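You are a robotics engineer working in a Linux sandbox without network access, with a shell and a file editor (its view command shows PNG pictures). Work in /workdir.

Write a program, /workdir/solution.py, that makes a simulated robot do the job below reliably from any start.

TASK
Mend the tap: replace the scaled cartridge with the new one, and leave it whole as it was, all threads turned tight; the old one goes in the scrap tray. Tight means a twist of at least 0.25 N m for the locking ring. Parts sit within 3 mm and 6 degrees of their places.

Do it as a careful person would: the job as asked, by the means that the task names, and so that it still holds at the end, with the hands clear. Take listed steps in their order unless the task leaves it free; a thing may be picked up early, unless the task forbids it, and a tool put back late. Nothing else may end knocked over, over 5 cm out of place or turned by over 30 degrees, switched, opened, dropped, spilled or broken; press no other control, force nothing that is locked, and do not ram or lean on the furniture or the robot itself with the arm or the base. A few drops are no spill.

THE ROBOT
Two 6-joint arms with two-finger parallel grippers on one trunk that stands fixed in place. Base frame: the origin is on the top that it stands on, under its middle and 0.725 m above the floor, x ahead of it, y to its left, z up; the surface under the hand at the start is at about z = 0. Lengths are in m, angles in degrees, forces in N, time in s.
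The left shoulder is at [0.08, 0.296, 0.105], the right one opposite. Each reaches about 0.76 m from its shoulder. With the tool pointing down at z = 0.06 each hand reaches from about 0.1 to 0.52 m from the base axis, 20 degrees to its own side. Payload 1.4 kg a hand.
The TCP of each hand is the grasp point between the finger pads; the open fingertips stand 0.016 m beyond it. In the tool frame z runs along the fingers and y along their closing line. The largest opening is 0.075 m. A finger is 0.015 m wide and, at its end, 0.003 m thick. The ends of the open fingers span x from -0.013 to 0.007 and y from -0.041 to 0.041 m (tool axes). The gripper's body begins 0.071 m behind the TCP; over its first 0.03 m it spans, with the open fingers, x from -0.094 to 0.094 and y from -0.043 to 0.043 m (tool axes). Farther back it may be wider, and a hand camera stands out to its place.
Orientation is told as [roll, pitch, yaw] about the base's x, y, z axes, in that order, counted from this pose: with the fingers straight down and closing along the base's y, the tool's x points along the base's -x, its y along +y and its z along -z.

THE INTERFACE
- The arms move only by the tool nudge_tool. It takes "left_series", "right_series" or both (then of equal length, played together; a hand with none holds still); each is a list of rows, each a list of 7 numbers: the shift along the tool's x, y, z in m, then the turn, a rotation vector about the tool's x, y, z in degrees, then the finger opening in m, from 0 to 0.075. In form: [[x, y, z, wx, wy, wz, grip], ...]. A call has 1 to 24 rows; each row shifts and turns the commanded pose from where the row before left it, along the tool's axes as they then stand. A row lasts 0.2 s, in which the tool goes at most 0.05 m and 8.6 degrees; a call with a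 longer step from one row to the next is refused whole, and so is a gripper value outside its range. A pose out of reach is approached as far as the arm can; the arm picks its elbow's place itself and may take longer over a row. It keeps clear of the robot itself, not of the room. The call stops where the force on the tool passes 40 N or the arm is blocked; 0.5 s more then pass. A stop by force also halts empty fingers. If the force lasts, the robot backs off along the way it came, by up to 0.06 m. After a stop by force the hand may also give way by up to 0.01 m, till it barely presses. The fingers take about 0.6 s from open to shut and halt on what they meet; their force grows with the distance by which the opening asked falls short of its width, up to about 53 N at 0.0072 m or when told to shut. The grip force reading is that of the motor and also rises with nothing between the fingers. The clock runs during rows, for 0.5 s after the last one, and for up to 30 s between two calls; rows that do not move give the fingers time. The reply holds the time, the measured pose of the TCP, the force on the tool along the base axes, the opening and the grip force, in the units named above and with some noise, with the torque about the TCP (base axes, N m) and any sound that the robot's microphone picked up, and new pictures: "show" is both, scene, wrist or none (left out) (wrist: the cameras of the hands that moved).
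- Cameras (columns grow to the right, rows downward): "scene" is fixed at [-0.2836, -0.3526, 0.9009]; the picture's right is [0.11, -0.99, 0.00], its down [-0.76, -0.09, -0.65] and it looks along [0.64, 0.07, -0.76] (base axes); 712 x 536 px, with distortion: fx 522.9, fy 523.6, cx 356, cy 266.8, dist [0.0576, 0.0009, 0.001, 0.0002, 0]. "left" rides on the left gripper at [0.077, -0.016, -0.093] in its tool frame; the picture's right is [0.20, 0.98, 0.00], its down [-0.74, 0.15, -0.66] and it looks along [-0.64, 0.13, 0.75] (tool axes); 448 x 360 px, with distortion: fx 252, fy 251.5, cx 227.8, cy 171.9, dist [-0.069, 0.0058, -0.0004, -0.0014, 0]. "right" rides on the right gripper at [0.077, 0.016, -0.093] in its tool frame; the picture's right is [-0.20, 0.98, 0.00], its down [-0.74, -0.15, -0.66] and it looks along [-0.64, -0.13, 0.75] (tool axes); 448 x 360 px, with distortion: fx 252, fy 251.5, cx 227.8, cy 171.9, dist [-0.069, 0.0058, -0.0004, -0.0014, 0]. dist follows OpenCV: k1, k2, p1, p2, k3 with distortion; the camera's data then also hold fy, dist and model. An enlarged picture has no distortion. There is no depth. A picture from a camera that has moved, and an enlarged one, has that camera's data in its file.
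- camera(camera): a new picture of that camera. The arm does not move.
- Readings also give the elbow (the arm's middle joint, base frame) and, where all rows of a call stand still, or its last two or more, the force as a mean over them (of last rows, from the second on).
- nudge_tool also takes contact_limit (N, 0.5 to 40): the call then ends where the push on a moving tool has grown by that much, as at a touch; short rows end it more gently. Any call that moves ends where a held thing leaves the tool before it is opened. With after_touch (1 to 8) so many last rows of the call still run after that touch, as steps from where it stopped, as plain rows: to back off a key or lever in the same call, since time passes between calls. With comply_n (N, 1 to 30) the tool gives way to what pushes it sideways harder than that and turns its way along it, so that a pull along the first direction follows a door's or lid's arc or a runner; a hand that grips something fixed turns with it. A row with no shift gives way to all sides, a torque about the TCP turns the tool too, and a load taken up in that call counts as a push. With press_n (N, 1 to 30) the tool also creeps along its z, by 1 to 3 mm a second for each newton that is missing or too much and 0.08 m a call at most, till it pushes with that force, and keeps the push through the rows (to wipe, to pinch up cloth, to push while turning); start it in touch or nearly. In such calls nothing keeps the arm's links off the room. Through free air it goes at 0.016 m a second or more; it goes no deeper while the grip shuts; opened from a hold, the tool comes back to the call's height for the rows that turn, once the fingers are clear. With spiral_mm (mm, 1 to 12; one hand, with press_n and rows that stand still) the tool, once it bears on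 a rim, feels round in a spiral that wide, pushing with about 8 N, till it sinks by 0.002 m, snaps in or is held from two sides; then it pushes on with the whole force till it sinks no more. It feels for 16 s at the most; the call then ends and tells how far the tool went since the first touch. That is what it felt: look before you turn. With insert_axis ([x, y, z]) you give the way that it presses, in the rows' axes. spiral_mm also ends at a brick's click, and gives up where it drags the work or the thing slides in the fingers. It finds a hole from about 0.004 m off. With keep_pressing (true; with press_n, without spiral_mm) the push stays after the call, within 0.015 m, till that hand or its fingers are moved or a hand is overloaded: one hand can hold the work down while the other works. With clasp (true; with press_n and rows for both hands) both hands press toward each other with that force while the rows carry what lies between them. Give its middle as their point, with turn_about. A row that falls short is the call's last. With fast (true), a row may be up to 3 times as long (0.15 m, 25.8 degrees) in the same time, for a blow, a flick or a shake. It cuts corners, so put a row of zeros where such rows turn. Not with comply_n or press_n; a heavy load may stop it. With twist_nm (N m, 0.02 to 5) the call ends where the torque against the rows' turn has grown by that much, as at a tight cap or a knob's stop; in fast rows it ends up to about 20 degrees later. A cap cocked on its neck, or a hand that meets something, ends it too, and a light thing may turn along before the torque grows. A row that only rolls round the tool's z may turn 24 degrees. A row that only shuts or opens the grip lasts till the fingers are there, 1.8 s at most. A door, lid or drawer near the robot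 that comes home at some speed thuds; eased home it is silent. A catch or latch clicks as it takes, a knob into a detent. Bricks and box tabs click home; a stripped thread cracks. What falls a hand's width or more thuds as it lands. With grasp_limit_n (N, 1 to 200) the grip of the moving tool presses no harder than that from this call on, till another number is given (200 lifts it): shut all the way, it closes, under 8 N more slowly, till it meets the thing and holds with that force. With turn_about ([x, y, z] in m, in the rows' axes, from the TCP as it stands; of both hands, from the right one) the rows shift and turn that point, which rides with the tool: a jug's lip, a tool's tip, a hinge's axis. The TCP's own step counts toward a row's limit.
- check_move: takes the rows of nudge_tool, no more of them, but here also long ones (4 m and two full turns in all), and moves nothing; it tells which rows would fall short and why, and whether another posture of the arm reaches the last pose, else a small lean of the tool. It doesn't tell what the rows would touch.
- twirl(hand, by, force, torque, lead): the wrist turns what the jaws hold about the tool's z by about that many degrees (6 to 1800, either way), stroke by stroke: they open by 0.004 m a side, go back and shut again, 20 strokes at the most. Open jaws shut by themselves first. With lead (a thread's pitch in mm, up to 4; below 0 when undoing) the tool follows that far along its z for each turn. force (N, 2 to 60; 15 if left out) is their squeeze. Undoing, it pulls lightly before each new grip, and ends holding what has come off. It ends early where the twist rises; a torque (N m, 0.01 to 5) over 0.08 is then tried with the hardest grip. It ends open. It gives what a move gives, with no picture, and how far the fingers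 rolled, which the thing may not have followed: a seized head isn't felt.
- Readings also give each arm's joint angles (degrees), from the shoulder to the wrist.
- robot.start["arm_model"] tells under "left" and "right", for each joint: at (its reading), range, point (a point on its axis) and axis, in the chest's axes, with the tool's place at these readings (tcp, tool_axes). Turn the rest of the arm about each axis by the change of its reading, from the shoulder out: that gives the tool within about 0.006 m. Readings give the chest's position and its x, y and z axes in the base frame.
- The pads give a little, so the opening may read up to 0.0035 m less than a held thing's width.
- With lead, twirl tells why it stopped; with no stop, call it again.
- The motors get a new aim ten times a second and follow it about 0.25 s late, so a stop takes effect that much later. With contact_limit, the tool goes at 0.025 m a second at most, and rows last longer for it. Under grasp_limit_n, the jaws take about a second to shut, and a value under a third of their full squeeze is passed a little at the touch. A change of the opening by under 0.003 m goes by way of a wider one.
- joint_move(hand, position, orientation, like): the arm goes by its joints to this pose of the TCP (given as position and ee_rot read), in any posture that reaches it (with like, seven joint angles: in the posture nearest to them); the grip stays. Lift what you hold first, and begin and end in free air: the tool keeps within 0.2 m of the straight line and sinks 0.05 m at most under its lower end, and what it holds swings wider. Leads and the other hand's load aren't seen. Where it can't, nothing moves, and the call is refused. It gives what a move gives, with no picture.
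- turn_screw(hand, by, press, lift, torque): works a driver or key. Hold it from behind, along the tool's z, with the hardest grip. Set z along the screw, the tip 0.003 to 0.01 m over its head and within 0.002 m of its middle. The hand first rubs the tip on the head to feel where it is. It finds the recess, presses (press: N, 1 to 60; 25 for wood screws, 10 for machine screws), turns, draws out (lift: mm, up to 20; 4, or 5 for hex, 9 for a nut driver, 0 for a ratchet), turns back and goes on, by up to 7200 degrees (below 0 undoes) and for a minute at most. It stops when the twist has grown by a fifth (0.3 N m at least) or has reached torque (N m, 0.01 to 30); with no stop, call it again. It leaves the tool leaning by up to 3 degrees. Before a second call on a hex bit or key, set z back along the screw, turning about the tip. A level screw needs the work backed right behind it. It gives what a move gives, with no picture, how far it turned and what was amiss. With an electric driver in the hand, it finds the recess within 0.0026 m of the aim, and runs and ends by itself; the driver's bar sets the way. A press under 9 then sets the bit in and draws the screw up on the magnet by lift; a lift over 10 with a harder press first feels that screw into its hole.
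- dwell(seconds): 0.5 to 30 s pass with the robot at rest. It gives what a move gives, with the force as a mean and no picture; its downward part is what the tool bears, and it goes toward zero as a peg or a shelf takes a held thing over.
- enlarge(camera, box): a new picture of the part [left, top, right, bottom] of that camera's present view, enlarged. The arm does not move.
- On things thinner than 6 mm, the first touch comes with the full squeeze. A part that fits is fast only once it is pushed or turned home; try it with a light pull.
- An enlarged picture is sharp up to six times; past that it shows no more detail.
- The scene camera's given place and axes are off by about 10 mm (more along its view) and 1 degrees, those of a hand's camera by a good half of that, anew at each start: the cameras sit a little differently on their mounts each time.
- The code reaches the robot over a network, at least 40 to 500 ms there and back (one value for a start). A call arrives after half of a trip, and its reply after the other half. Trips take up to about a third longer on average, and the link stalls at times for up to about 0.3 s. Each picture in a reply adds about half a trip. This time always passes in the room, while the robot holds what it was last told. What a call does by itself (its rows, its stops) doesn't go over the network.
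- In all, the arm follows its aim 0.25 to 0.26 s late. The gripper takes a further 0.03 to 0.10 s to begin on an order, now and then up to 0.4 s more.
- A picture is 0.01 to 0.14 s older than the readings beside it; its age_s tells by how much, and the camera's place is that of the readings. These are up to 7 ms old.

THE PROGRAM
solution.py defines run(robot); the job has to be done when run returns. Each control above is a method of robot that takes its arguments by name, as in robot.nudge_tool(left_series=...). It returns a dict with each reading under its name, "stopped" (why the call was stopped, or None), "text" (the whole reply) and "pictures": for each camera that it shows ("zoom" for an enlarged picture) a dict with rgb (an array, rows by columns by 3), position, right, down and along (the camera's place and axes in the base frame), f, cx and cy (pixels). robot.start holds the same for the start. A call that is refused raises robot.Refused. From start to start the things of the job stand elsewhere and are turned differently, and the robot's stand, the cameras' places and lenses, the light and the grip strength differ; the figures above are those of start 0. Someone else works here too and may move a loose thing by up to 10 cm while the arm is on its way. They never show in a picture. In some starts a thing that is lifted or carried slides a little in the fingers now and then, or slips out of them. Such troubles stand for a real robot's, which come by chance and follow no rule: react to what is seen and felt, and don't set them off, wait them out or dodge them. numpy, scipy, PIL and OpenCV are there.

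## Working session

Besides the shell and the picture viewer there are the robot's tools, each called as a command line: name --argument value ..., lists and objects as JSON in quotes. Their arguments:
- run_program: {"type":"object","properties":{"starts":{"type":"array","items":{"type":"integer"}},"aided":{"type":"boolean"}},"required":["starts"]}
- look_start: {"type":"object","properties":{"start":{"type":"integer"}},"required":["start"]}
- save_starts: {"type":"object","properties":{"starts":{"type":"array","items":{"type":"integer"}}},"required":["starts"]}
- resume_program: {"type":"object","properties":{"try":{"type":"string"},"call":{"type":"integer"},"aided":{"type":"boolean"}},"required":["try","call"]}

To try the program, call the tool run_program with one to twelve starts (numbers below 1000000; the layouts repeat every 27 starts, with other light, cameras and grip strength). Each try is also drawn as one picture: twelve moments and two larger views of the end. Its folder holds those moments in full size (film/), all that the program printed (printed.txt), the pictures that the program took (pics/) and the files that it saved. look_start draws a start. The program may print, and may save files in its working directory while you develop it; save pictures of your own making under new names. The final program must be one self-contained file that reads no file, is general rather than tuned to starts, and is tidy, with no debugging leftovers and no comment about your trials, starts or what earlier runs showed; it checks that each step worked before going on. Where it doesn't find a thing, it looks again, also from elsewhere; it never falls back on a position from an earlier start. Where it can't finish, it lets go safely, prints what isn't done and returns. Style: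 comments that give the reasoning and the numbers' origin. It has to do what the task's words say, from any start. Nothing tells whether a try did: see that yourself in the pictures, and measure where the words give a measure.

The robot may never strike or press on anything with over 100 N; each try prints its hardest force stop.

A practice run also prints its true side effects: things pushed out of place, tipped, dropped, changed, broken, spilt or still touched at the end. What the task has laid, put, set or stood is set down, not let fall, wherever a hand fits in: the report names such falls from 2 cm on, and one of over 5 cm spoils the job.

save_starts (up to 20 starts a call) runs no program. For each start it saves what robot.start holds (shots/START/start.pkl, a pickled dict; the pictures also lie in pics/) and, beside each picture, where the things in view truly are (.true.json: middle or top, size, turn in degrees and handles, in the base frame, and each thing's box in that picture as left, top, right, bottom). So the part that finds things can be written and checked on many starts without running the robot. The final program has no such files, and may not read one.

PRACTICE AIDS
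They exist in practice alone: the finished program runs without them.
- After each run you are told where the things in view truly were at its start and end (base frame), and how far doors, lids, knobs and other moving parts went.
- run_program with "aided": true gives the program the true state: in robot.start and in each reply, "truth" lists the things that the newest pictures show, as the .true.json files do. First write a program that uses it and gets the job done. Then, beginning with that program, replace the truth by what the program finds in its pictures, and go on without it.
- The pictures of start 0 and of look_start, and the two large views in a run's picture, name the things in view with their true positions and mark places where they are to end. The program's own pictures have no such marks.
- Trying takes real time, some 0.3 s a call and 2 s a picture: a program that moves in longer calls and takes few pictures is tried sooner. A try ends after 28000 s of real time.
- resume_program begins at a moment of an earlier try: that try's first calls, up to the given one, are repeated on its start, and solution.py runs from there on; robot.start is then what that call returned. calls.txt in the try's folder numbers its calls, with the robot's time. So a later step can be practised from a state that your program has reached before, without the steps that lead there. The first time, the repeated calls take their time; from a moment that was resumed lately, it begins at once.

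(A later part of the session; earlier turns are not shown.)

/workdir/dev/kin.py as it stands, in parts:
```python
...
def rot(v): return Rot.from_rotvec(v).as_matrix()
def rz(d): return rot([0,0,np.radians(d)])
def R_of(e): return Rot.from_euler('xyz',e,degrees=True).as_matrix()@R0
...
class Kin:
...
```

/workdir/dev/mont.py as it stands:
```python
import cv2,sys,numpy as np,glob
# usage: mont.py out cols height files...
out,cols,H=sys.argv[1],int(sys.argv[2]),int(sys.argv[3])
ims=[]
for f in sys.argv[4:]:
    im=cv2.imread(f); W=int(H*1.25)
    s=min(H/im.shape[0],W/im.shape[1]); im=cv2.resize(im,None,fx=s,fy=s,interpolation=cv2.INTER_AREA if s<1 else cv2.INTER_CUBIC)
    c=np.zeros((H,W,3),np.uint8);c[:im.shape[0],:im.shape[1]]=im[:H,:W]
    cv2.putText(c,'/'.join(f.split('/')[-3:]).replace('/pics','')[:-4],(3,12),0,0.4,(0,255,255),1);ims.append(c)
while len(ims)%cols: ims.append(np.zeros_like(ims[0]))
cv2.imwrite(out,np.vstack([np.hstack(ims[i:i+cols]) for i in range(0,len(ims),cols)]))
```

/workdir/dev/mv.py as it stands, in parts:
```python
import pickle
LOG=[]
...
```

run_program --starts '[9,6,25,12]' --aided true

```text
start 9: the program ran to its end; ended at 18 s after 22 calls; force stops 0; side effects: none; picture: runs/005_start9/film.png
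truly, at the start (base frame, m): new cartridge middle [0.267, -0.116, 0.033], turned -36.0 degrees; cover dome middle [0.336, -0.23, 0.07], turned -45.0 degrees; tap handle middle [0.316, -0.25, 0.103], turned -45.0 degrees; scrap tray top [0.456, -0.585, 0.004], turned -92.0 degrees; scrap tray middle [0.456, -0.585, 0.011], turned -92.0 degrees; leaflet middle [0.626, -0.086, 0.133], turned -59.0 degrees
truly, at the end (base frame, m): new cartridge middle [0.267, -0.116, 0.033], turned -36.0 degrees; cover dome middle [0.336, -0.23, 0.07], turned -45.0 degrees; tap handle middle [0.316, -0.25, 0.103], turned -45.0 degrees; scrap tray top [0.456, -0.585, 0.004], turned -92.0 degrees; leaflet middle [0.626, -0.086, 0.133], turned -59.0 degrees; scrap tray middle [0.456, -0.585, 0.011], turned -92.0 degrees
goto0      t=1.7 p=[ 316.6 -382.1  155.2] e=[0.3, 0.1, 0.2] cmd-p=[ 0.4 -0.5 -0.2] cR=[-0.3 -0.1 -0.2] F=[-2.9, 1.9, -2.8] T=[0.0, -0.06, -0.07] o=0.0749 g=0.1 st=None
     ["right joints allow a turn about the tool's z of: [140.0, -100.0]"]
goto0      t=4.0 p=[ 315.2 -235.9  149.7] e=[-0.1, 0.3, 13.9] cmd-p=[1.9 0.5 0.1] cR=[-0.1 -0.4  0.1] F=[1.2, -0.9, 0.3] T=[-0.02, 0.01, 0.0] o=0.0749 g=0.1 st=None
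     ["right joints allow a turn about the tool's z of: [120.0, -120.0]"]
goto1      t=4.8 p=[ 316.5 -234.3  149.5] e=[-0.1, -0.1, 14.3] cmd-p=[ 2.  -0.2  0.6] cR=[-0.  -0.3  0.1] F=[-1.7, -0.9, -1.7] T=[0.03, -0.02, 0.02] o=0.0749 g=0.0 st=None
     ["right joints allow a turn about the tool's z of: [120.0, -120.0]"]
goto0      t=7.3 p=[ 330.9 -249.1  150.6] e=[-0.3, -0.2, 63.9] cmd-p=[-1.6  0.9  0. ] cR=[0.2 0.1 0.4] F=[1.6, 1.1, 1.8] T=[-0.04, 0.02, -0.05] o=0.0749 g=0.0 st=None
     ["right joints allow a turn about the tool's z of: [170.0, -70.0]"]
goto1      t=8.1 p=[ 328.2 -247.8  150.4] e=[-0.1, -0.2, 64.3] cmd-p=[-2.5  0.7 -0.4] cR=[0.  0.3 0.3] F=[2.4, 0.1, 0.0] T=[0.0, -0.04, 0.0] o=0.0749 g=0.0 st=None
     ["right joints allow a turn about the tool's z of: [180.0, -70.0]"]
goto0      t=11.8 p=[ 318.6 -217.3  151. ] e=[0.2, 0.2, -35.1] cmd-p=[-1.3 -0.3 -1.4] cR=[ 0.  -0.1 -0.3] F=[1.6, 0.4, 1.3] T=[0.01, -0.03, 0.04] o=0.0749 g=0.0 st=None
     ["right joints allow a turn about the tool's z of: [70.0, -170.0]"]
goto1      t=12.6 p=[ 318.8 -218.1  149.8] e=[0.1, 0.3, -35.7] cmd-p=[-0.4 -0.5 -1.2] cR=[-0.2 -0.3 -0.4] F=[0.6, -0.1, 0.7] T=[0.0, 0.02, 0.01] o=0.0749 g=0.0 st=None
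     ["right joints allow a turn about the tool's z of: [70.0, -180.0]"]
fingers    t=14.6 p=[ 318.6 -218.2  149.4] e=[-0.1, 0.1, -35.9] cmd-p=[-0.2 -0.4 -0.8] cR=[ 0.  -0.3 -0.2] F=[0.7, 0.1, 1.0] T=[-0.01, 0.02, 0.03] o=0.05 g=0.1 st=None
     ["right joints allow a turn about the tool's z of: [70.0, -180.0]"]
fingers    t=16.2 p=[ 318.3 -218.1  149.5] e=[-0.1, 0.2, -36.1] cmd-p=[ 0.1 -0.5 -0.9] cR=[-0.  -0.4 -0. ] F=[-0.4, -0.3, -0.5] T=[0.02, 0.02, 0.01] o=0.025 g=0.1 st=None
     ["right joints allow a turn about the tool's z of: [70.0, -180.0]"]
fingers    t=17.9 p=[ 318.6 -218.2  149.2] e=[0.0, 0.2, -36.1] cmd-p=[-0.2 -0.4 -0.6] cR=[-0.1 -0.3 -0. ] F=[-2.4, -0.4, -1.4] T=[0.03, -0.02, 0.01] o=0.0 g=44.2 st=None
     ["right joints allow a turn about the tool's z of: [70.0, -180.0]"]

start 6: the program ran to its end; ended at 18 s after 21 calls; force stops 0; side effects: none; picture: runs/005_start6/film.png
truly, at the start (base frame, m): cover dome middle [0.275, -0.05, 0.07], turned -90.0 degrees; tap handle middle [0.247, -0.05, 0.103], turned -90.0 degrees; scrap tray top [0.219, -0.418, 0.004], turned -95.0 degrees; scrap tray middle [0.219, -0.418, 0.011], turned -95.0 degrees; leaflet middle [0.637, -0.059, 0.133], turned -79.0 degrees
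truly, at the end (base frame, m): cover dome middle [0.275, -0.05, 0.07], turned -90.0 degrees; tap handle middle [0.247, -0.05, 0.103], turned -90.0 degrees; scrap tray top [0.219, -0.418, 0.004], turned -95.0 degrees; leaflet middle [0.637, -0.059, 0.133], turned -79.0 degrees; scrap tray middle [0.219, -0.418, 0.011], turned -95.0 degrees
goto0      t=1.6 p=[ 332.7 -296.7  153.2] e=[0.2, -0.3, 0.1] cmd-p=[-2.7 -0.9  1.8] cR=[-0.2  0.3 -0.1] F=[3.0, 0.3, 2.1] T=[0.03, -0.02, -0.01] o=0.0751 g=0.0 st=None
     ["right joints allow a turn about the tool's z of: [120.0, -120.0]"]
goto0      t=5.0 p=[260.8 -66.1 151.9] e=[0.0, 0.1, 48.8] cmd-p=[-1.6  0.  -0.1] cR=[-0.3 -0.   0.4] F=[1.7, 2.3, 1.7] T=[0.01, 0.0, 0.01] o=0.0751 g=0.0 st=None
     ["right joints allow a turn about the tool's z of: [120.0, -120.0]"]
goto1      t=5.8 p=[260.7 -64.8 151. ] e=[0.0, -0.1, 49.3] cmd-p=[-0.3 -0.3 -1.1] cR=[-0.4  0.   0.4] F=[2.1, 0.8, 1.8] T=[-0.03, 0.01, 0.0] o=0.0751 g=0.0 st=None
     ["right joints allow a turn about the tool's z of: [120.0, -120.0]"]
goto0      t=8.1 p=[278.8 -70.  147.5] e=[0.0, 0.5, 99.3] cmd-p=[-0.9 -0.1  1.4] cR=[ 0.2 -0.2  0.4] F=[2.9, 2.3, 2.2] T=[-0.02, 0.04, -0.04] o=0.0751 g=0.1 st=None
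     ["right joints allow a turn about the tool's z of: [170.0, -70.0]"]
goto1      t=8.9 p=[278.3 -70.4 149.1] e=[0.0, 0.2, 99.5] cmd-p=[-0.9  0.6  2.3] cR=[ 0.4 -0.1  0.2] F=[-0.3, 1.3, -1.6] T=[0.0, -0.05, -0.08] o=0.0751 g=0.1 st=None
     ["right joints allow a turn about the tool's z of: [170.0, -70.0]"]
goto0      t=12.3 p=[254.3 -47.9 151.6] e=[-0.2, -0.1, 0.0] cmd-p=[-0.2 -1.3  0.7] cR=[-0.  -0.3 -0.5] F=[3.3, 3.4, 1.8] T=[0.01, 0.01, 0.03] o=0.0751 g=0.1 st=None
     ["right joints allow a turn about the tool's z of: [70.0, -170.0]"]
goto1      t=13.1 p=[254.7 -50.  149.9] e=[-0.2, 0.0, -0.9] cmd-p=[ 0.1 -1.   0.8] cR=[ 0.2 -0.3 -0.3] F=[-2.2, -2.2, -2.5] T=[0.07, -0.01, -0.01] o=0.0751 g=0.0 st=None
     ["right joints allow a turn about the tool's z of: [70.0, -170.0]"]
fingers    t=14.7 p=[254.7 -50.  150. ] e=[-0.2, -0.1, -0.9] cmd-p=[ 0.1 -1.   0.7] cR=[ 0.2 -0.2 -0.3] F=[-0.3, 0.2, 0.1] T=[0.03, 0.02, 0.04] o=0.05 g=0.0 st=None
     ["right joints allow a turn about the tool's z of: [70.0, -170.0]"]
fingers    t=16.1 p=[254.7 -49.9 149.9] e=[-0.1, -0.2, -1.1] cmd-p=[ 0.1 -1.1  0.8] cR=[ 0.1 -0.1 -0.1] F=[1.2, 1.6, 0.4] T=[-0.01, 0.01, 0.02] o=0.0248 g=0.0 st=None
     ["right joints allow a turn about the tool's z of: [70.0, -170.0]"]
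fingers    t=17.7 p=[254.4 -50.3 150. ] e=[-0.1, -0.1, -1.0] cmd-p=[ 0.4 -0.7  0.7] cR=[ 0.1 -0.2 -0.2] F=[-0.2, -0.5, -0.3] T=[0.0, -0.03, 0.05] o=0.0002 g=39.5 st=None
     ["right joints allow a turn about the tool's z of: [70.0, -170.0]"]

start 25: the program ran to its end; ended at 17 s after 22 calls; force stops 0; side effects: none; picture: runs/005_start25/film.png
truly, at the start (base frame, m): new cartridge middle [0.187, 0.115, 0.033], turned 177.0 degrees; cover dome middle [0.23, -0.053, 0.07], turned -45.0 degrees; tap handle middle [0.21, -0.073, 0.103], turned -45.0 degrees; scrap tray top [0.351, -0.461, 0.004], turned -49.0 degrees; scrap tray middle [0.351, -0.461, 0.011], turned -49.0 degrees; leaflet middle [0.459, 0.105, 0.133], turned -40.0 degrees
truly, at the end (base frame, m): new cartridge middle [0.187, 0.115, 0.033], turned 177.0 degrees; cover dome middle [0.23, -0.053, 0.07], turned -45.0 degrees; tap handle middle [0.21, -0.073, 0.103], turned -45.0 degrees; scrap tray top [0.351, -0.461, 0.004], turned -49.0 degrees; leaflet middle [0.459, 0.105, 0.133], turned -40.0 degrees; scrap tray middle [0.351, -0.461, 0.011], turned -49.0 degrees
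goto0      t=1.7 p=[ 332.1 -298.1  153.8] e=[0.1, 0.0, -0.1] cmd-p=[-2.1  0.7  1.2] cR=[-0.1  0.   0.1] F=[2.1, 0.2, 0.8] T=[0.0, 0.02, 0.0] o=0.0748 g=0.1 st=None
     ["right joints allow a turn about the tool's z of: [120.0, -120.0]"]
goto0      t=4.8 p=[215.9 -69.9 151.1] e=[0.2, -0.2, 55.0] cmd-p=[0.6 1.1 0.1] cR=[-0.3 -0.1  0.6] F=[-0.2, -1.7, -0.4] T=[-0.02, 0.04, -0.01] o=0.0748 g=0.0 st=None
     ["right joints allow a turn about the tool's z of: [120.0, -120.0]"]
goto1      t=5.6 p=[218.  -69.  150.2] e=[-0.2, 0.0, 55.8] cmd-p=[ 1.3  0.6 -0.1] cR=[-0.2  0.   0.2] F=[-0.5, -0.4, -1.0] T=[0.0, 0.0, -0.02] o=0.0748 g=0.0 st=None
     ["right joints allow a turn about the tool's z of: [120.0, -120.0]"]
goto0      t=7.7 p=[237.1 -72.9 149. ] e=[0.2, 0.3, 105.3] cmd-p=[-0.5  1.2  0.9] cR=[ 0.2 -0.3  0.4] F=[2.1, 2.3, 1.6] T=[-0.03, 0.0, -0.01] o=0.0748 g=0.0 st=None
     ["right joints allow a turn about the tool's z of: [170.0, -70.0]"]
goto1      t=8.4 p=[235.9 -72.3 149.3] e=[0.2, 0.4, 105.5] cmd-p=[-1.   1.3  1.6] cR=[ 0.6 -0.3  0.3] F=[0.0, 0.4, -0.2] T=[0.01, -0.01, 0.02] o=0.0748 g=0.0 st=None
     ["right joints allow a turn about the tool's z of: [170.0, -70.0]"]
goto0      t=11.7 p=[210.1 -53.3 150.5] e=[-0.8, 0.0, 6.3] cmd-p=[-1.  -0.3  1.1] cR=[ 0.3 -0.5 -0.5] F=[1.2, 2.0, 0.1] T=[-0.02, -0.03, 0.06] o=0.0748 g=0.0 st=None
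     ["right joints allow a turn about the tool's z of: [70.0, -170.0]"]
goto1      t=12.4 p=[209.6 -54.7 150.4] e=[0.0, -0.4, 5.1] cmd-p=[-0.5 -0.5  0.7] cR=[ 0.3 -0.1 -0.1] F=[1.6, 4.0, 2.0] T=[-0.05, -0.02, -0.01] o=0.0748 g=0.1 st=None
     ["right joints allow a turn about the tool's z of: [70.0, -180.0]"]
fingers    t=13.9 p=[209.8 -55.1 150.1] e=[-0.1, -0.4, 5.0] cmd-p=[-0.7 -0.1  1. ] cR=[ 0.4 -0.1 -0. ] F=[0.5, 1.4, 0.1] T=[-0.07, -0.04, 0.02] o=0.05 g=0.0 st=None
     ["right joints allow a turn about the tool's z of: [70.0, -180.0]"]
fingers    t=15.3 p=[209.8 -55.  150.2] e=[0.0, -0.4, 5.1] cmd-p=[-0.7 -0.2  0.9] cR=[ 0.3 -0.1 -0.1] F=[0.5, 0.9, 0.5] T=[-0.02, -0.02, -0.02] o=0.0251 g=0.1 st=None
     ["right joints allow a turn about the tool's z of: [70.0, -180.0]"]
fingers    t=16.8 p=[210.  -54.8 150.3] e=[0.1, -0.5, 5.1] cmd-p=[-0.9 -0.4  0.8] cR=[ 0.2  0.  -0.1] F=[1.2, 1.8, 1.7] T=[-0.01, -0.03, -0.02] o=0.0 g=42.5 st=None
     ["right joints allow a turn about the tool's z of: [70.0, -180.0]"]

start 12: the program ran to its end; ended at 21 s after 22 calls; force stops 0; side effects: none; picture: runs/005_start12/film.png
truly, at the start (base frame, m): new cartridge middle [0.137, 0.023, 0.033], turned -75.0 degrees; cover dome middle [0.124, 0.159, 0.07], turned 45.0 degrees; tap handle middle [0.144, 0.139, 0.103], turned 45.0 degrees; scrap tray top [0.561, 0.315, 0.004], turned 72.0 degrees; scrap tray middle [0.561, 0.315, 0.011], turned 72.0 degrees
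truly, at the end (base frame, m): new cartridge middle [0.137, 0.023, 0.033], turned -75.0 degrees; cover dome middle [0.124, 0.159, 0.07], turned 45.0 degrees; tap handle middle [0.144, 0.139, 0.103], turned 45.0 degrees; scrap tray top [0.561, 0.315, 0.004], turned 72.0 degrees; leaflet middle [-0.059, 0.487, 0.133], turned 29.0 degrees
goto0      t=2.2 p=[331.4 296.4 155.8] e=[-0.2, -0.5, -0.2] cmd-p=[-1.4  1.  -0.8] cR=[0.2 0.5 0.2] F=[1.8, -0.4, 0.9] T=[0.01, -0.02, -0.02] o=0.075 g=0.1 st=None
     ["left joints allow a turn about the tool's z of: [120.0, -120.0]"]
goto0      t=5.6 p=[114.  176.8 149.8] e=[0.1, 0.5, -65.4] cmd-p=[ 0.3  1.4 -0.6] cR=[ 0.  -0.1  0. ] F=[1.7, -0.5, 1.2] T=[0.0, -0.01, 0.05] o=0.075 g=0.1 st=None
     ["left joints allow a turn about the tool's z of: [80.0, -80.0]"]
goto1      t=6.6 p=[115.3 177.1 149.8] e=[0.1, 0.5, -65.4] cmd-p=[ 0.8  1.5 -0.4] cR=[-0.5 -0.2 -0.2] F=[-0.3, -0.1, -0.9] T=[0.01, -0.01, 0.05] o=0.075 g=0.1 st=None
     ["left joints allow a turn about the tool's z of: [80.0, -90.0]"]
goto0      t=9.3 p=[104.5 163.3 149.5] e=[-0.2, -0.4, -16.3] cmd-p=[1.  2.6 0.1] cR=[ 0.2 -0.2  0.5] F=[1.4, -1.9, 1.3] T=[0.09, 0.0, -0.06] o=0.075 g=0.0 st=None
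     ["left joints allow a turn about the tool's z of: [150.0, -40.0]"]
goto1      t=10.2 p=[105.6 165.9 149.5] e=[0.1, -0.1, -15.3] cmd-p=[0.1 1.1 0.6] cR=[ 0.1 -0.   0.3] F=[-0.9, -0.6, -0.1] T=[-0.03, 0.0, -0.02] o=0.075 g=0.2 st=None
     ["left joints allow a turn about the tool's z of: [150.0, -30.0]"]
goto0      t=14.0 p=[133.7 176.3 150. ] e=[0.5, -0.2, -114.7] cmd-p=[-0.9  1.8  0.6] cR=[ 0.3  0.3 -0.6] F=[0.4, -0.7, 0.2] T=[0.0, 0.01, 0.05] o=0.075 g=0.1 st=None
     ["left joints allow a turn about the tool's z of: [40.0, -150.0]"]
goto1      t=14.8 p=[132.5 178.2 149.9] e=[-0.2, 0.3, -115.8] cmd-p=[-0.8  0.7  0.7] cR=[-0.   0.2 -0.4] F=[-0.1, -2.2, 0.1] T=[0.05, -0.01, 0.04] o=0.075 g=0.0 st=None
     ["left joints allow a turn about the tool's z of: [30.0, -140.0]"]
fingers    t=16.8 p=[132.1 178.7 150. ] e=[-0.2, 0.5, -115.9] cmd-p=[-0.4  0.2  0.6] cR=[-0.2  0.3 -0.3] F=[-0.4, -0.2, -0.3] T=[0.01, -0.03, 0.03] o=0.0503 g=0.1 st=None
     ["left joints allow a turn about the tool's z of: [30.0, -140.0]"]
fingers    t=18.5 p=[132.  178.9 150. ] e=[-0.4, 0.4, -116.1] cmd-p=[-0.3 -0.   0.6] cR=[-0.2  0.1 -0.1] F=[-0.7, 0.0, 0.2] T=[0.01, -0.02, -0.01] o=0.025 g=0.1 st=None
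     ["left joints allow a turn about the tool's z of: [30.0, -140.0]"]
fingers    t=20.3 p=[131.6 178.7 150. ] e=[-0.4, 0.5, -116.1] cmd-p=[0.1 0.2 0.6] cR=[-0.3  0.1 -0.1] F=[0.1, 0.0, -0.1] T=[0.02, 0.01, -0.01] o=0.0 g=45.6 st=None
     ["left joints allow a turn about the tool's z of: [30.0, -140.0]"]
```

```bash
cd /workdir; python3 dev/mont.py pics/a.png 4 358 $(ls runs/005_start6/pics/*zoom.png | sed -n '2,5p') $(ls runs/005_start12/pics/*zoom.png | sed -n '4,9p')  $(ls runs/005_start25/pics/*zoom.png | sed -n '4,5p')
```

```text
(no output)
```

View /workdir/pics/a.png

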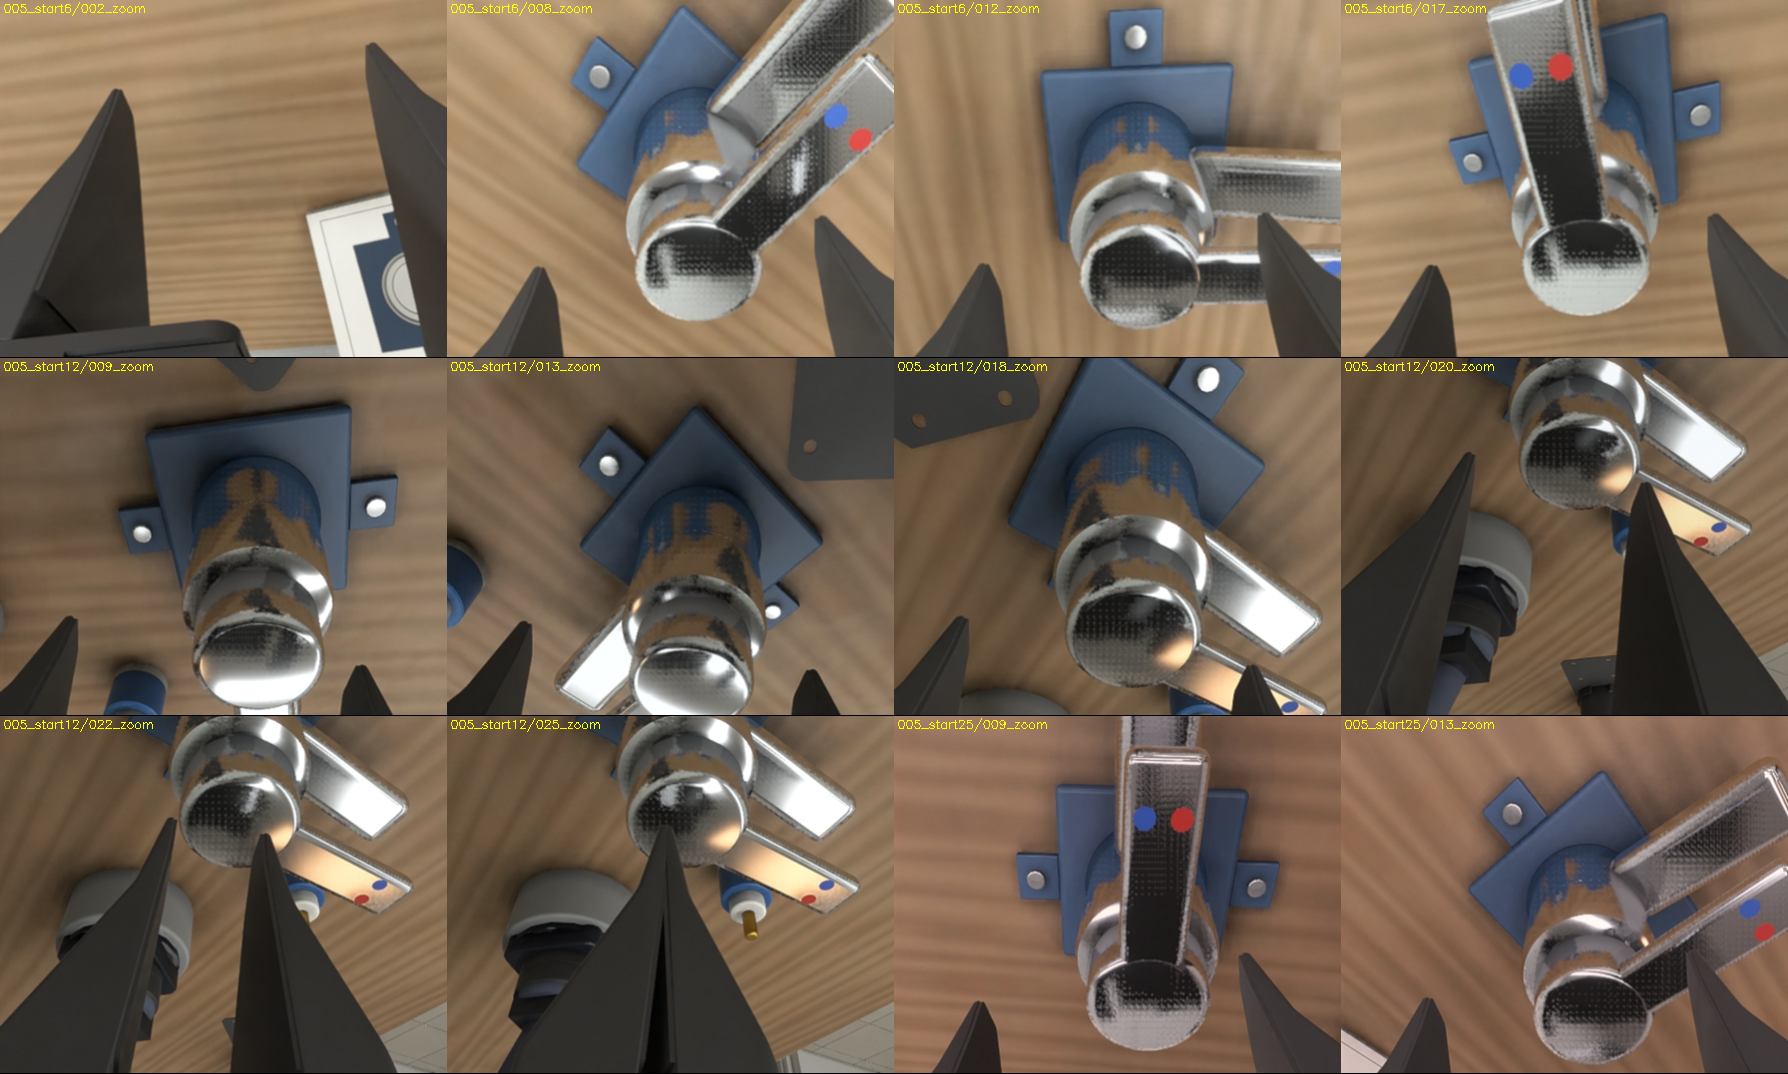

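```bash
cd /workdir; sed -i 's/^import pickle$/import pickle\n_f=open("log.txt","w")\ndef print(*a): _f.write(" ".join(map(str,a))+"\\n");_f.flush()/; s/.left_.,.right_.,.time.,.chest./"left_","right_","time","chest","right joints","left joints"/' dev/mv.py
cat > dev/t2.py <<'E'
import json,numpy as np
from scipy.optimize import least_squares
import sys; sys.path.insert(0,'/workdir/dev')
from kin import *
np.set_printoptions(precision=2,suppress=True,linewidth=200)
c=json.load(open('/workdir/runs/003_start9/pics/004_zoom.json'))
A=np.array([c['right'],c['down'],c['along']]);P=np.array(c['position'])
def ray(u,v): return A.T@np.array([(u-712-c['cx'])/c['f'],(v-539-c['cy'])/c['f'],1])
T=np.array([0.336,-0.23,0]);R=rz(-45)
# shift the camera so that the hub top centre falls on (0,0,.116)
d=ray(969,616);X=P+d*(0.116-P[2])/d[2];P=P+(T+[0,0,.116]-X);print('shift',T+[0,0,.116]-X,np.linalg.norm(T-P))
def bp(u,v,z):
    d=ray(u,v);return R.T@(P+d*(z-P[2])/d[2]-T)*1000
for n,u,v,z in [('fl bot',820,991,0),('fr bot',1107,1002,0),('tab l bot',920,1046,0),('tab r bot',998,1050,0),('fl top',820,976,.006),('fr top',1108,985,.006),('bl top',843,801,.006),('bolt',959,1011,.007),('tabtop',923,990,.005),('tabtop',1000,993,.005),('red',1179,630,.114),('blue',1179,611,.114),('levend',1229,610,.114),('levend',1229,648,.114),('spout',1285,770,.045),('spout',1290,835,.045),('hubL',903,616,.116),('hubR',1036,618,.116)]:
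    print(n,bp(u,v,z))
E
python3 dev/t2.py; python3 dev/mont.py pics/a.png 2 540 runs/005_start6/pics/001_zoom.png runs/005_start25/pics/001_zoom.png
```

```text
shift [ 0.01 -0.    0.  ] 1.0695406933612586
fl bot [-38.22  43.61   0.  ]
fr bot [-38.66 -44.83   0.  ]
tab l bot [-61.18  11.53   0.  ]
tab r bot [-61.72 -12.06   0.  ]
fl top [-38.13  43.52   6.  ]
fr top [-37.67 -44.96   6.  ]
bl top [47.85 42.58  6.  ]
bolt [-52.83   0.13   7.  ]
tabtop [-41.74  11.62   5.  ]
tabtop [-41.88 -11.99   5.  ]
red [ -1.16 -62.85 114.  ]
blue [  8.68 -62.99 114.  ]
levend [  9.98 -78.05 114.  ]
levend [ -9.56 -77.51 114.  ]
spout [ 21.65 -99.29  45.  ]
spout [-10.58 -99.47  45.  ]
hubL [ -1.02  19.75 116.  ]
hubR [  0.   -20.07 116.  ]
```

View /workdir/pics/a.png

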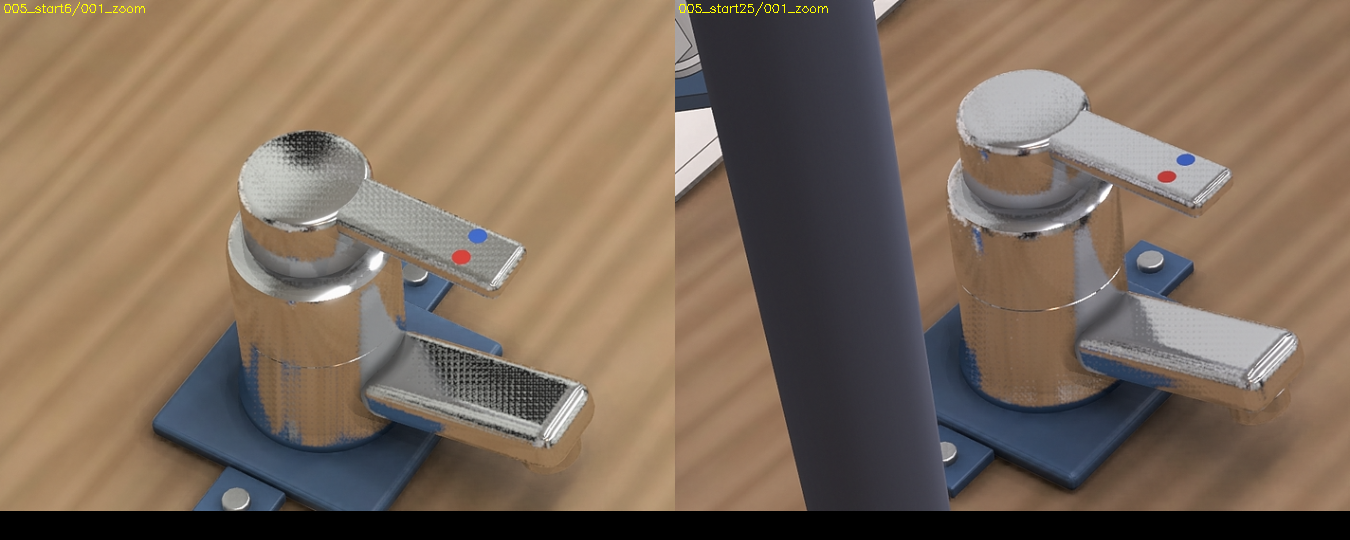

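```bash
cd /workdir; cat > dev/t3.py <<'E'
import pickle,sys,cv2
sys.path.insert(0,'/workdir/dev')
from kin import *
np.set_printoptions(precision=1,suppress=True,linewidth=200)
acc={'left':[],'right':[]}
for i in range(27):
    s=pickle.load(open(f'/workdir/shots/{i}/start.pkl','rb'))
    for h in ('right','left'):
        k=Kin(s,h);p=s['pictures'][h]
        A=np.array([p['right'],p['down'],p['along']]).T
        R=R_of(s[h+'_ee_rot']);t=np.array(s[h+'_position'])
        m=R.T@(p['position']-t);M=R.T@A
        g=p['rgb'].astype(float).max(2)
        acc[h].append(p['rgb'])
        if i<4: print(i,h,m*1000,Rot.from_matrix(M).as_rotvec(degrees=True),p['f'],p['cx'],p['cy'],p['dist']*100,(k.tcp-t)*1000)
out=[]
for h in acc:
    a=np.array(acc[h]).astype(float); out.append(a.mean(0))
cv2.imwrite('/workdir/pics/a.png',np.hstack(out)[...,::-1])
E
python3 dev/t3.py
```

```text
0 right [ 77.4  17.1 -93.9] [-29.4 -36.3  96.8] 252.0 227.8 171.9 [-6.9  0.6 -0.  -0.1  0. ] [-0.1  0.   0. ]
0 left [ 77.4 -17.1 -93.6] [-34.3 -27.9  74.7] 252.0 227.8 171.9 [-6.9  0.6 -0.  -0.1  0. ] [ 0.1 -0.1  0. ]
1 right [ 78.6  15.1 -93.7] [-29.5 -36.3  96.8] 252.0 227.8 171.9 [-6.9  0.6 -0.  -0.1  0. ] [-0.1 -0.1 -0.1]
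1 left [ 76.8 -15.7 -93.8] [-34.4 -27.9  74.7] 252.0 227.8 171.9 [-6.9  0.6 -0.  -0.1  0. ] [-0.3 -0.1  0. ]
2 right [ 76.8  14.9 -93.9] [-29.5 -36.3  96.9] 252.0 227.8 171.9 [-6.9  0.6 -0.  -0.1  0. ] [-0.2 -0.2  0. ]
2 left [ 77.8 -15.2 -93.3] [-34.4 -27.9  74.7] 252.0 227.8 171.9 [-6.9  0.6 -0.  -0.1  0. ] [ 0.  -0.2  0. ]
3 right [ 78.7  15.6 -93.9] [-29.5 -36.2  96.8] 252.0 227.8 171.9 [-6.9  0.6 -0.  -0.1  0. ] [ 0.2  0.1 -0.1]
3 left [ 76.3 -16.1 -93.8] [-34.3 -28.   74.8] 252.0 227.8 171.9 [-6.9  0.6 -0.  -0.1  0. ] [ 0.1  0.  -0.1][ WARN:0@2.620] global loadsave.cpp:1063 imwrite_ Unsupported depth image for selected encoder is fallbacked to CV_8U.
```

View /workdir/pics/a.png

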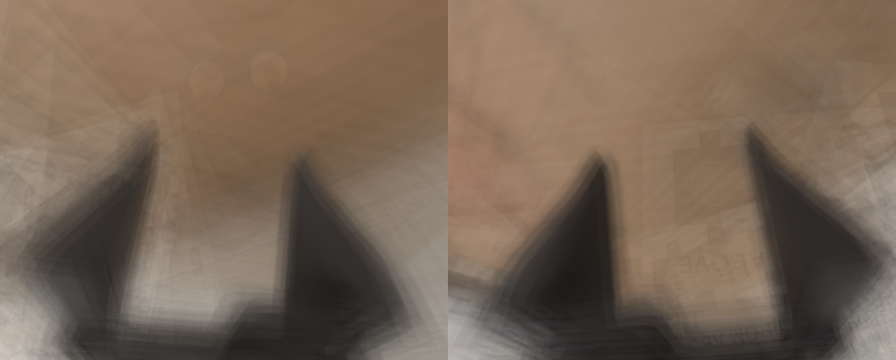

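```bash
cd /workdir; cat > dev/vis.py <<'E'
import cv2
from scipy import ndimage
def frame(R=np.eye(3),p=(0,0,0)):
    T=np.eye(4);T[:3,:3]=R;T[:3,3]=p;return T
def inv(T): return frame(T[:3,:3].T,-T[:3,:3].T@T[:3,3])
def apply(T,X): return np.asarray(X)@T[:3,:3].T+T[:3,3]
def unit(v): return v/np.linalg.norm(v,axis=-1,keepdims=True)
class View:
    def __init__(s,pic,fix=np.eye(4)):
        s.rgb=pic['rgb'].astype(np.float32)
        s.h,s.w=s.rgb.shape[:2]
        s.f=np.array([pic['f'],pic.get('fy',pic['f'])]);s.c=np.array([pic['cx'],pic['cy']])
        s.dist=np.array(pic.get('dist',np.zeros(5)),float)
        A=Rot.from_matrix(np.array([pic['right'],pic['down'],pic['along']]).T).as_matrix()
        s.T=frame(A,pic['position'])@fix
    def pixels(s,X):
        C=apply(inv(s.T),X);x,y=np.moveaxis(C[...,:2]/np.maximum(C[...,2:],1e-3),-1,0)
        k1,k2,p1,p2,k3=s.dist;r=np.minimum(x*x+y*y,4);k=1+r*(k1+r*(k2+r*k3))
        return np.stack([x*k+2*p1*x*y+p2*(r+2*x*x),y*k+p1*(r+2*y*y)+2*p2*x*y],-1)*s.f+s.c
    def rays(s,uv):
        K=np.array([[s.f[0],0,s.c[0]],[0,s.f[1],s.c[1]],[0,0,1]])
        n=cv2.undistortPoints(np.asarray(uv,float).reshape(-1,1,2),K,s.dist).reshape(-1,2)
        return (np.c_[n,np.ones(len(n))]@s.T[:3,:3].T).reshape(np.shape(uv)[:-1]+(3,))
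    def inside(s,uv,m=0): return (uv[...,0]>=m)&(uv[...,1]>=m)&(uv[...,0]<=s.w-1-m)&(uv[...,1]<=s.h-1-m)
def sample(img,uv):
    return cv2.remap(img,uv[...,0].astype(np.float32),uv[...,1].astype(np.float32),cv2.INTER_LINEAR,borderMode=cv2.BORDER_REPLICATE)
def search(img,uv,n,reach,signed=True):
    """offset along n of the strongest rise of img"""
    R=int(np.ceil(reach))+4;t=np.arange(-R,R+1.);tan=n[:,::-1]*[1,-1]
    prof=sum(sample(img,uv[:,None]+t[None,:,None]*n[:,None]+k*tan[:,None]) for k in(-1.5,0,1.5))/3
    g=ndimage.gaussian_filter1d(prof,1.0,axis=1,order=1)
    if g.ndim==3: g=np.linalg.norm(g,axis=2)
    elif not signed: g=np.abs(g)
    w=g*np.exp(-0.5*(t/(1.2*reach))**2)*(np.abs(t)<=reach)
    peak=np.zeros(g.shape,bool);peak[:,1:-1]=(g[:,1:-1]>=g[:,:-2])&(g[:,1:-1]>=g[:,2:])
    i=np.clip(np.argmax(w*peak,1),1,len(t)-2);k=np.arange(len(uv))
    a,b,c=g[k,i-1],g[k,i],g[k,i+1]
    return t[i]+np.clip(0.5*(a-c)/np.minimum(a-2*b+c,-1e-6),-1,1),np.maximum((w*peak)[k,i],0)
def normals(view,X,N):
    """image normals from outline points X and outward directions N square to the edge; D is the edge's direction"""
def img_normal(view,X,D,O):
    uv=view.pixels(X);d=unit(view.pixels(X+1e-4*D)-uv);n=d[:,::-1]*[1,-1]
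    o=view.pixels(X+1e-4*O)-uv
    return uv,n*np.sign((n*o).sum(1))[:,None]
def load(run):
    import pickle
    return pickle.load(open(f'/workdir/runs/{run}/log.pkl','rb'))
E
cat > dev/t4.py <<'E'
import pickle,sys
exec(open('/workdir/dev/kin.py').read());exec(open('/workdir/dev/vis.py').read())
np.set_printoptions(precision=1,suppress=True,linewidth=200)
out=[]
for run in ('005_start6','005_start25'):
    L=load(run)
    for n,k,r in L:
        if n=='look' and k['box']==[100,90,348,290]:
            out.append(r['pictures']['zoom']['rgb'])
im=cv2.resize(out[0][:250],None,fx=3,fy=3,interpolation=cv2.INTER_CUBIC).astype(float)
im=255*(im/255)**0.6
for x in range(0,448,20): cv2.putText(im,str(x),(x*3,10),0,0.35,(0,0,255),1);im[:20,x*3+1]=0
for y in range(0,250,20): cv2.putText(im,str(y),(0,y*3),0,0.35,(0,0,255),1);im[y*3+1,:20]=0
cv2.imwrite('/workdir/pics/a.png',im[...,::-1].astype(np.uint8))
E
python3 dev/t4.py
```

```text
(no output)
```

View /workdir/pics/a.png

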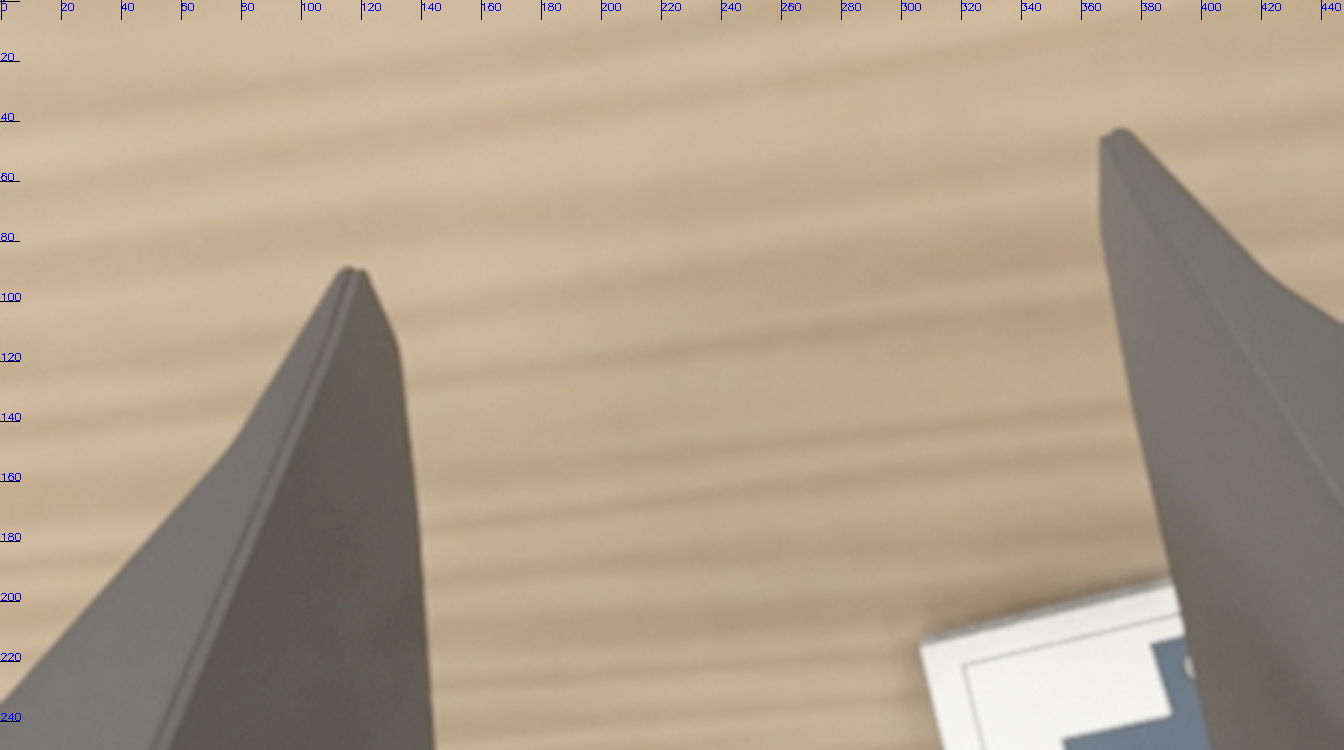

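```bash
cd /workdir; cat > dev/t5.py <<'E'
import pickle,sys
exec(open('/workdir/dev/kin.py').read());exec(open('/workdir/dev/vis.py').read())
from scipy.optimize import least_squares
from scipy.sparse import lil_matrix
np.set_printoptions(precision=1,suppress=True,linewidth=200)
def mount(s,h):
    return inv(frame(R_of(s[h+'_ee_rot']),s[h+'_position']))@View(s['pictures'][h]).T
S=[pickle.load(open(f'/workdir/shots/{i}/start.pkl','rb')) for i in range(27)]
obs=[]  # (camid, view in tool frame, opening)
for i in range(27):
    for j,h in enumerate(('right','left')):
        v=View(S[i]['pictures'][h]);v.T=mount(S[i],h);obs.append((2*i+j,v,S[i][h+'_opening']))
for i in (9,6,25,12):
    h='left' if i==12 else 'right'
    zs=[r['pictures']['zoom'] for n,k,r in load(f'005_start{i}') if n=='look' and k['box']==[100,90,348,290]]
    for z,o in zip(zs[:2],(0.075,0.05)):
        v=View(z);v.T=mount(S[i],h);obs.append((2*i+(h=='left'),v,o))
        if i==6 and o==0.075: v6=v
# init
L=np.array([(132.5,115),(121,89),(113,89),(76,150)]);Rr=np.array([(366,77),(366,45),(376,42),(422,90)])
def both(V,o): return np.vstack([(V+[0,o/2,0])*[1,-1,1],V+[0,o/2,0]])
def f(x):
    V=x[:12].reshape(4,3);return np.r_[(v6.pixels(both(V,.075)+x[12:])-np.vstack([L,Rr])).ravel(),x[12:]*100,V[:2,1]*3000,(V[1,2]-.016)*3000]
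x=least_squares(f,np.zeros(15)).x;V=x[:12].reshape(4,3);print(V*1000,x[12:]*1000,f(x))
def ext(P,uvL,uvR):
    def g(y): return np.r_[(v6.pixels(both(y[None],.075)+x[12:])[0]-uvL),0.3*(y-P)*1000][:5]
    return least_squares(g,P).x
A=ext(np.array([-0.025,0,-0.03]),(144,249),0);d=v6.rays(np.array([[144,249.]]))[0];o=v6.T[:3,3]-x[12:];A=o+d*(-.0375-o[1])/d[1];A[1]=0
B=ext(V[3]+[0,0.012,-0.015],(0,234),0)
V=np.vstack([A,V,B]);print(V*1000)
N=[14,5,2,10,10]
def pts(V,o):
    X=[];D=[]
    for k,n in enumerate(N):
        t=((np.arange(n)+1)/(n+1))[:,None];X.append(V[k]*(1-t)+V[k+1]*t);D.append(np.tile(unit(V[k+1]-V[k]),(n,1)))
    X=np.vstack(X);D=np.vstack(D)
    return both(X,o),np.vstack([D*[1,-1,1],-D])
C=np.zeros((54,6))
def mv(c): return frame(rot(c[3:]),c[:3])
def meas(v,X,D,reach):
    uv=v.pixels(X);d=unit(v.pixels(X+1e-4*D)-uv);n=d[:,::-1]*[-1,1]
    off,st=search(np.log(v.rgb.sum(2)+60) if reach>3 else v.rgb.sum(2)/300,uv,n,reach)
    ok=v.inside(uv,4)&(st>0.03)
    return uv+n*off[:,None],n,ok
for reach in (18,12,8,5,3,2,2):
    M=[]
    for c,v,o in obs:
        X,D=pts(V,o);M.append(meas(v,apply(mv(C[c]),X),D,reach*v.f[0]/252 if reach>3 else reach))
    V0=V.copy()
    def res(x):
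        V=x[:18].reshape(6,3)/1000;C=x[18:].reshape(54,6)/1000
        r=[]
        for (c,v,o),(t,n,ok) in zip(obs,M):
            e=((v.pixels(apply(mv(C[c]),pts(V,o)[0]))-t)*n).sum(1)*ok
            sc=reach/5;r.append(np.sign(e)*np.sqrt(np.log1p((e/sc)**2))*sc/0.3)
        return np.r_[np.concatenate(r),(C/[.003,.003,.003,.012,.012,.012]).ravel(),(V-V0).ravel()/(0.003 if reach<8 else 1e-5),V[:3,1]/1e-4]
    n=2*sum(N);sp=lil_matrix((n*len(obs)+324+21,342),dtype=int);sp[:,:18]=1
    for k,(c,v,o) in enumerate(obs): sp[k*n:k*n+n,18+6*c:24+6*c]=1
    for k in range(324): sp[n*len(obs)+k,18+k]=1
    r=least_squares(res,np.r_[V.ravel(),C.ravel()]*1000,jac_sparsity=sp,max_nfev=25,x_scale='jac')
    V=r.x[:18].reshape(6,3)/1000;C=r.x[18:].reshape(54,6)/1000
    print(reach,r.cost,np.median(np.abs(r.fun[:n*len(obs)]))*0.3)
print(V*1000);print(C[:,:3].std(0)*1000,np.degrees(C[:,3:].std(0)),C[:,:3].mean(0)*1000,np.degrees(C[:,3:].mean(0)),np.abs(C[:,:3]).max(0)*1000)
print(np.median(np.abs(r.fun[:n*len(obs)]).reshape(-1,n),1)*0.3)
pickle.dump((V,C),open('/workdir/dev/finger.pkl','wb'))
E
time python3 dev/t5.py
```

```text
[[ -1.5  -0.   16. ]
 [  9.2   0.   16. ]
 [  8.5   3.4  18.1]
 [  9.9   7.  -11.1]] [-0.   6.2  4.9] [ 0.2  0.6 -0.1 -0.3 -0.  -0.1 -0.4 -2.3 -0.  -0.6 -0.   0.3  0.   0.1  0.3  2.  -0.   0.6  0.5 -0.   0.   0. ]
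[[-28.3   0.  -17.6]
 [ -1.5  -0.   16. ]
 [  9.2   0.   16. ]
 [  8.5   3.4  18.1]
 [  9.9   7.  -11.1]
 [  5.5  21.8 -34. ]]
18 55474.37516107394 0.3245200193230225
12 14849.748064264431 0.25972265431514646
8 7782.303678505305 0.23076558055946653
5 2538.5107411775816 0.10621044524221081
3 1305.1109981159973 0.08264374137206242
2 945.6042358686753 0.07295683885003289
2 881.9049605333388 0.07129771110457733
[[-26.2   0.4 -10.5]
 [ -5.1  -0.1  13.4]
 [  5.6   0.2  14.2]
 [  6.5   2.6  13.9]
 [  6.6   7.5 -13.5]
 [  6.7  19.9 -43.6]]
[5.8 3.2 5.7] [0.5 0.5 0.5] [ 0.  -0.9  0. ] [ 0.1  0.  -0. ] [14.5  7.5 18.6]
[0.1 0.1 0.  0.1 0.1 0.1 0.1 0.  0.1 0.1 0.1 0.1 0.1 0.1 0.1 0.1 0.1 0.1 0.1 0.1 0.1 0.1 0.  0.  0.1 0.2 0.1 0.1 0.1 0.1 0.  0.1 0.1 0.  0.1 0.1 0.1 0.  0.1 0.1 0.  0.1 0.1 0.1 0.1 0.1 0.1 0.1 0.1
 0.1 0.2 0.1 0.1 0.1 0.1 0.1 0.1 0.1 0.1 0.1 0.1 0.1]
real	1m25.044s
user	1m23.652s
sys	0m1.520s
```

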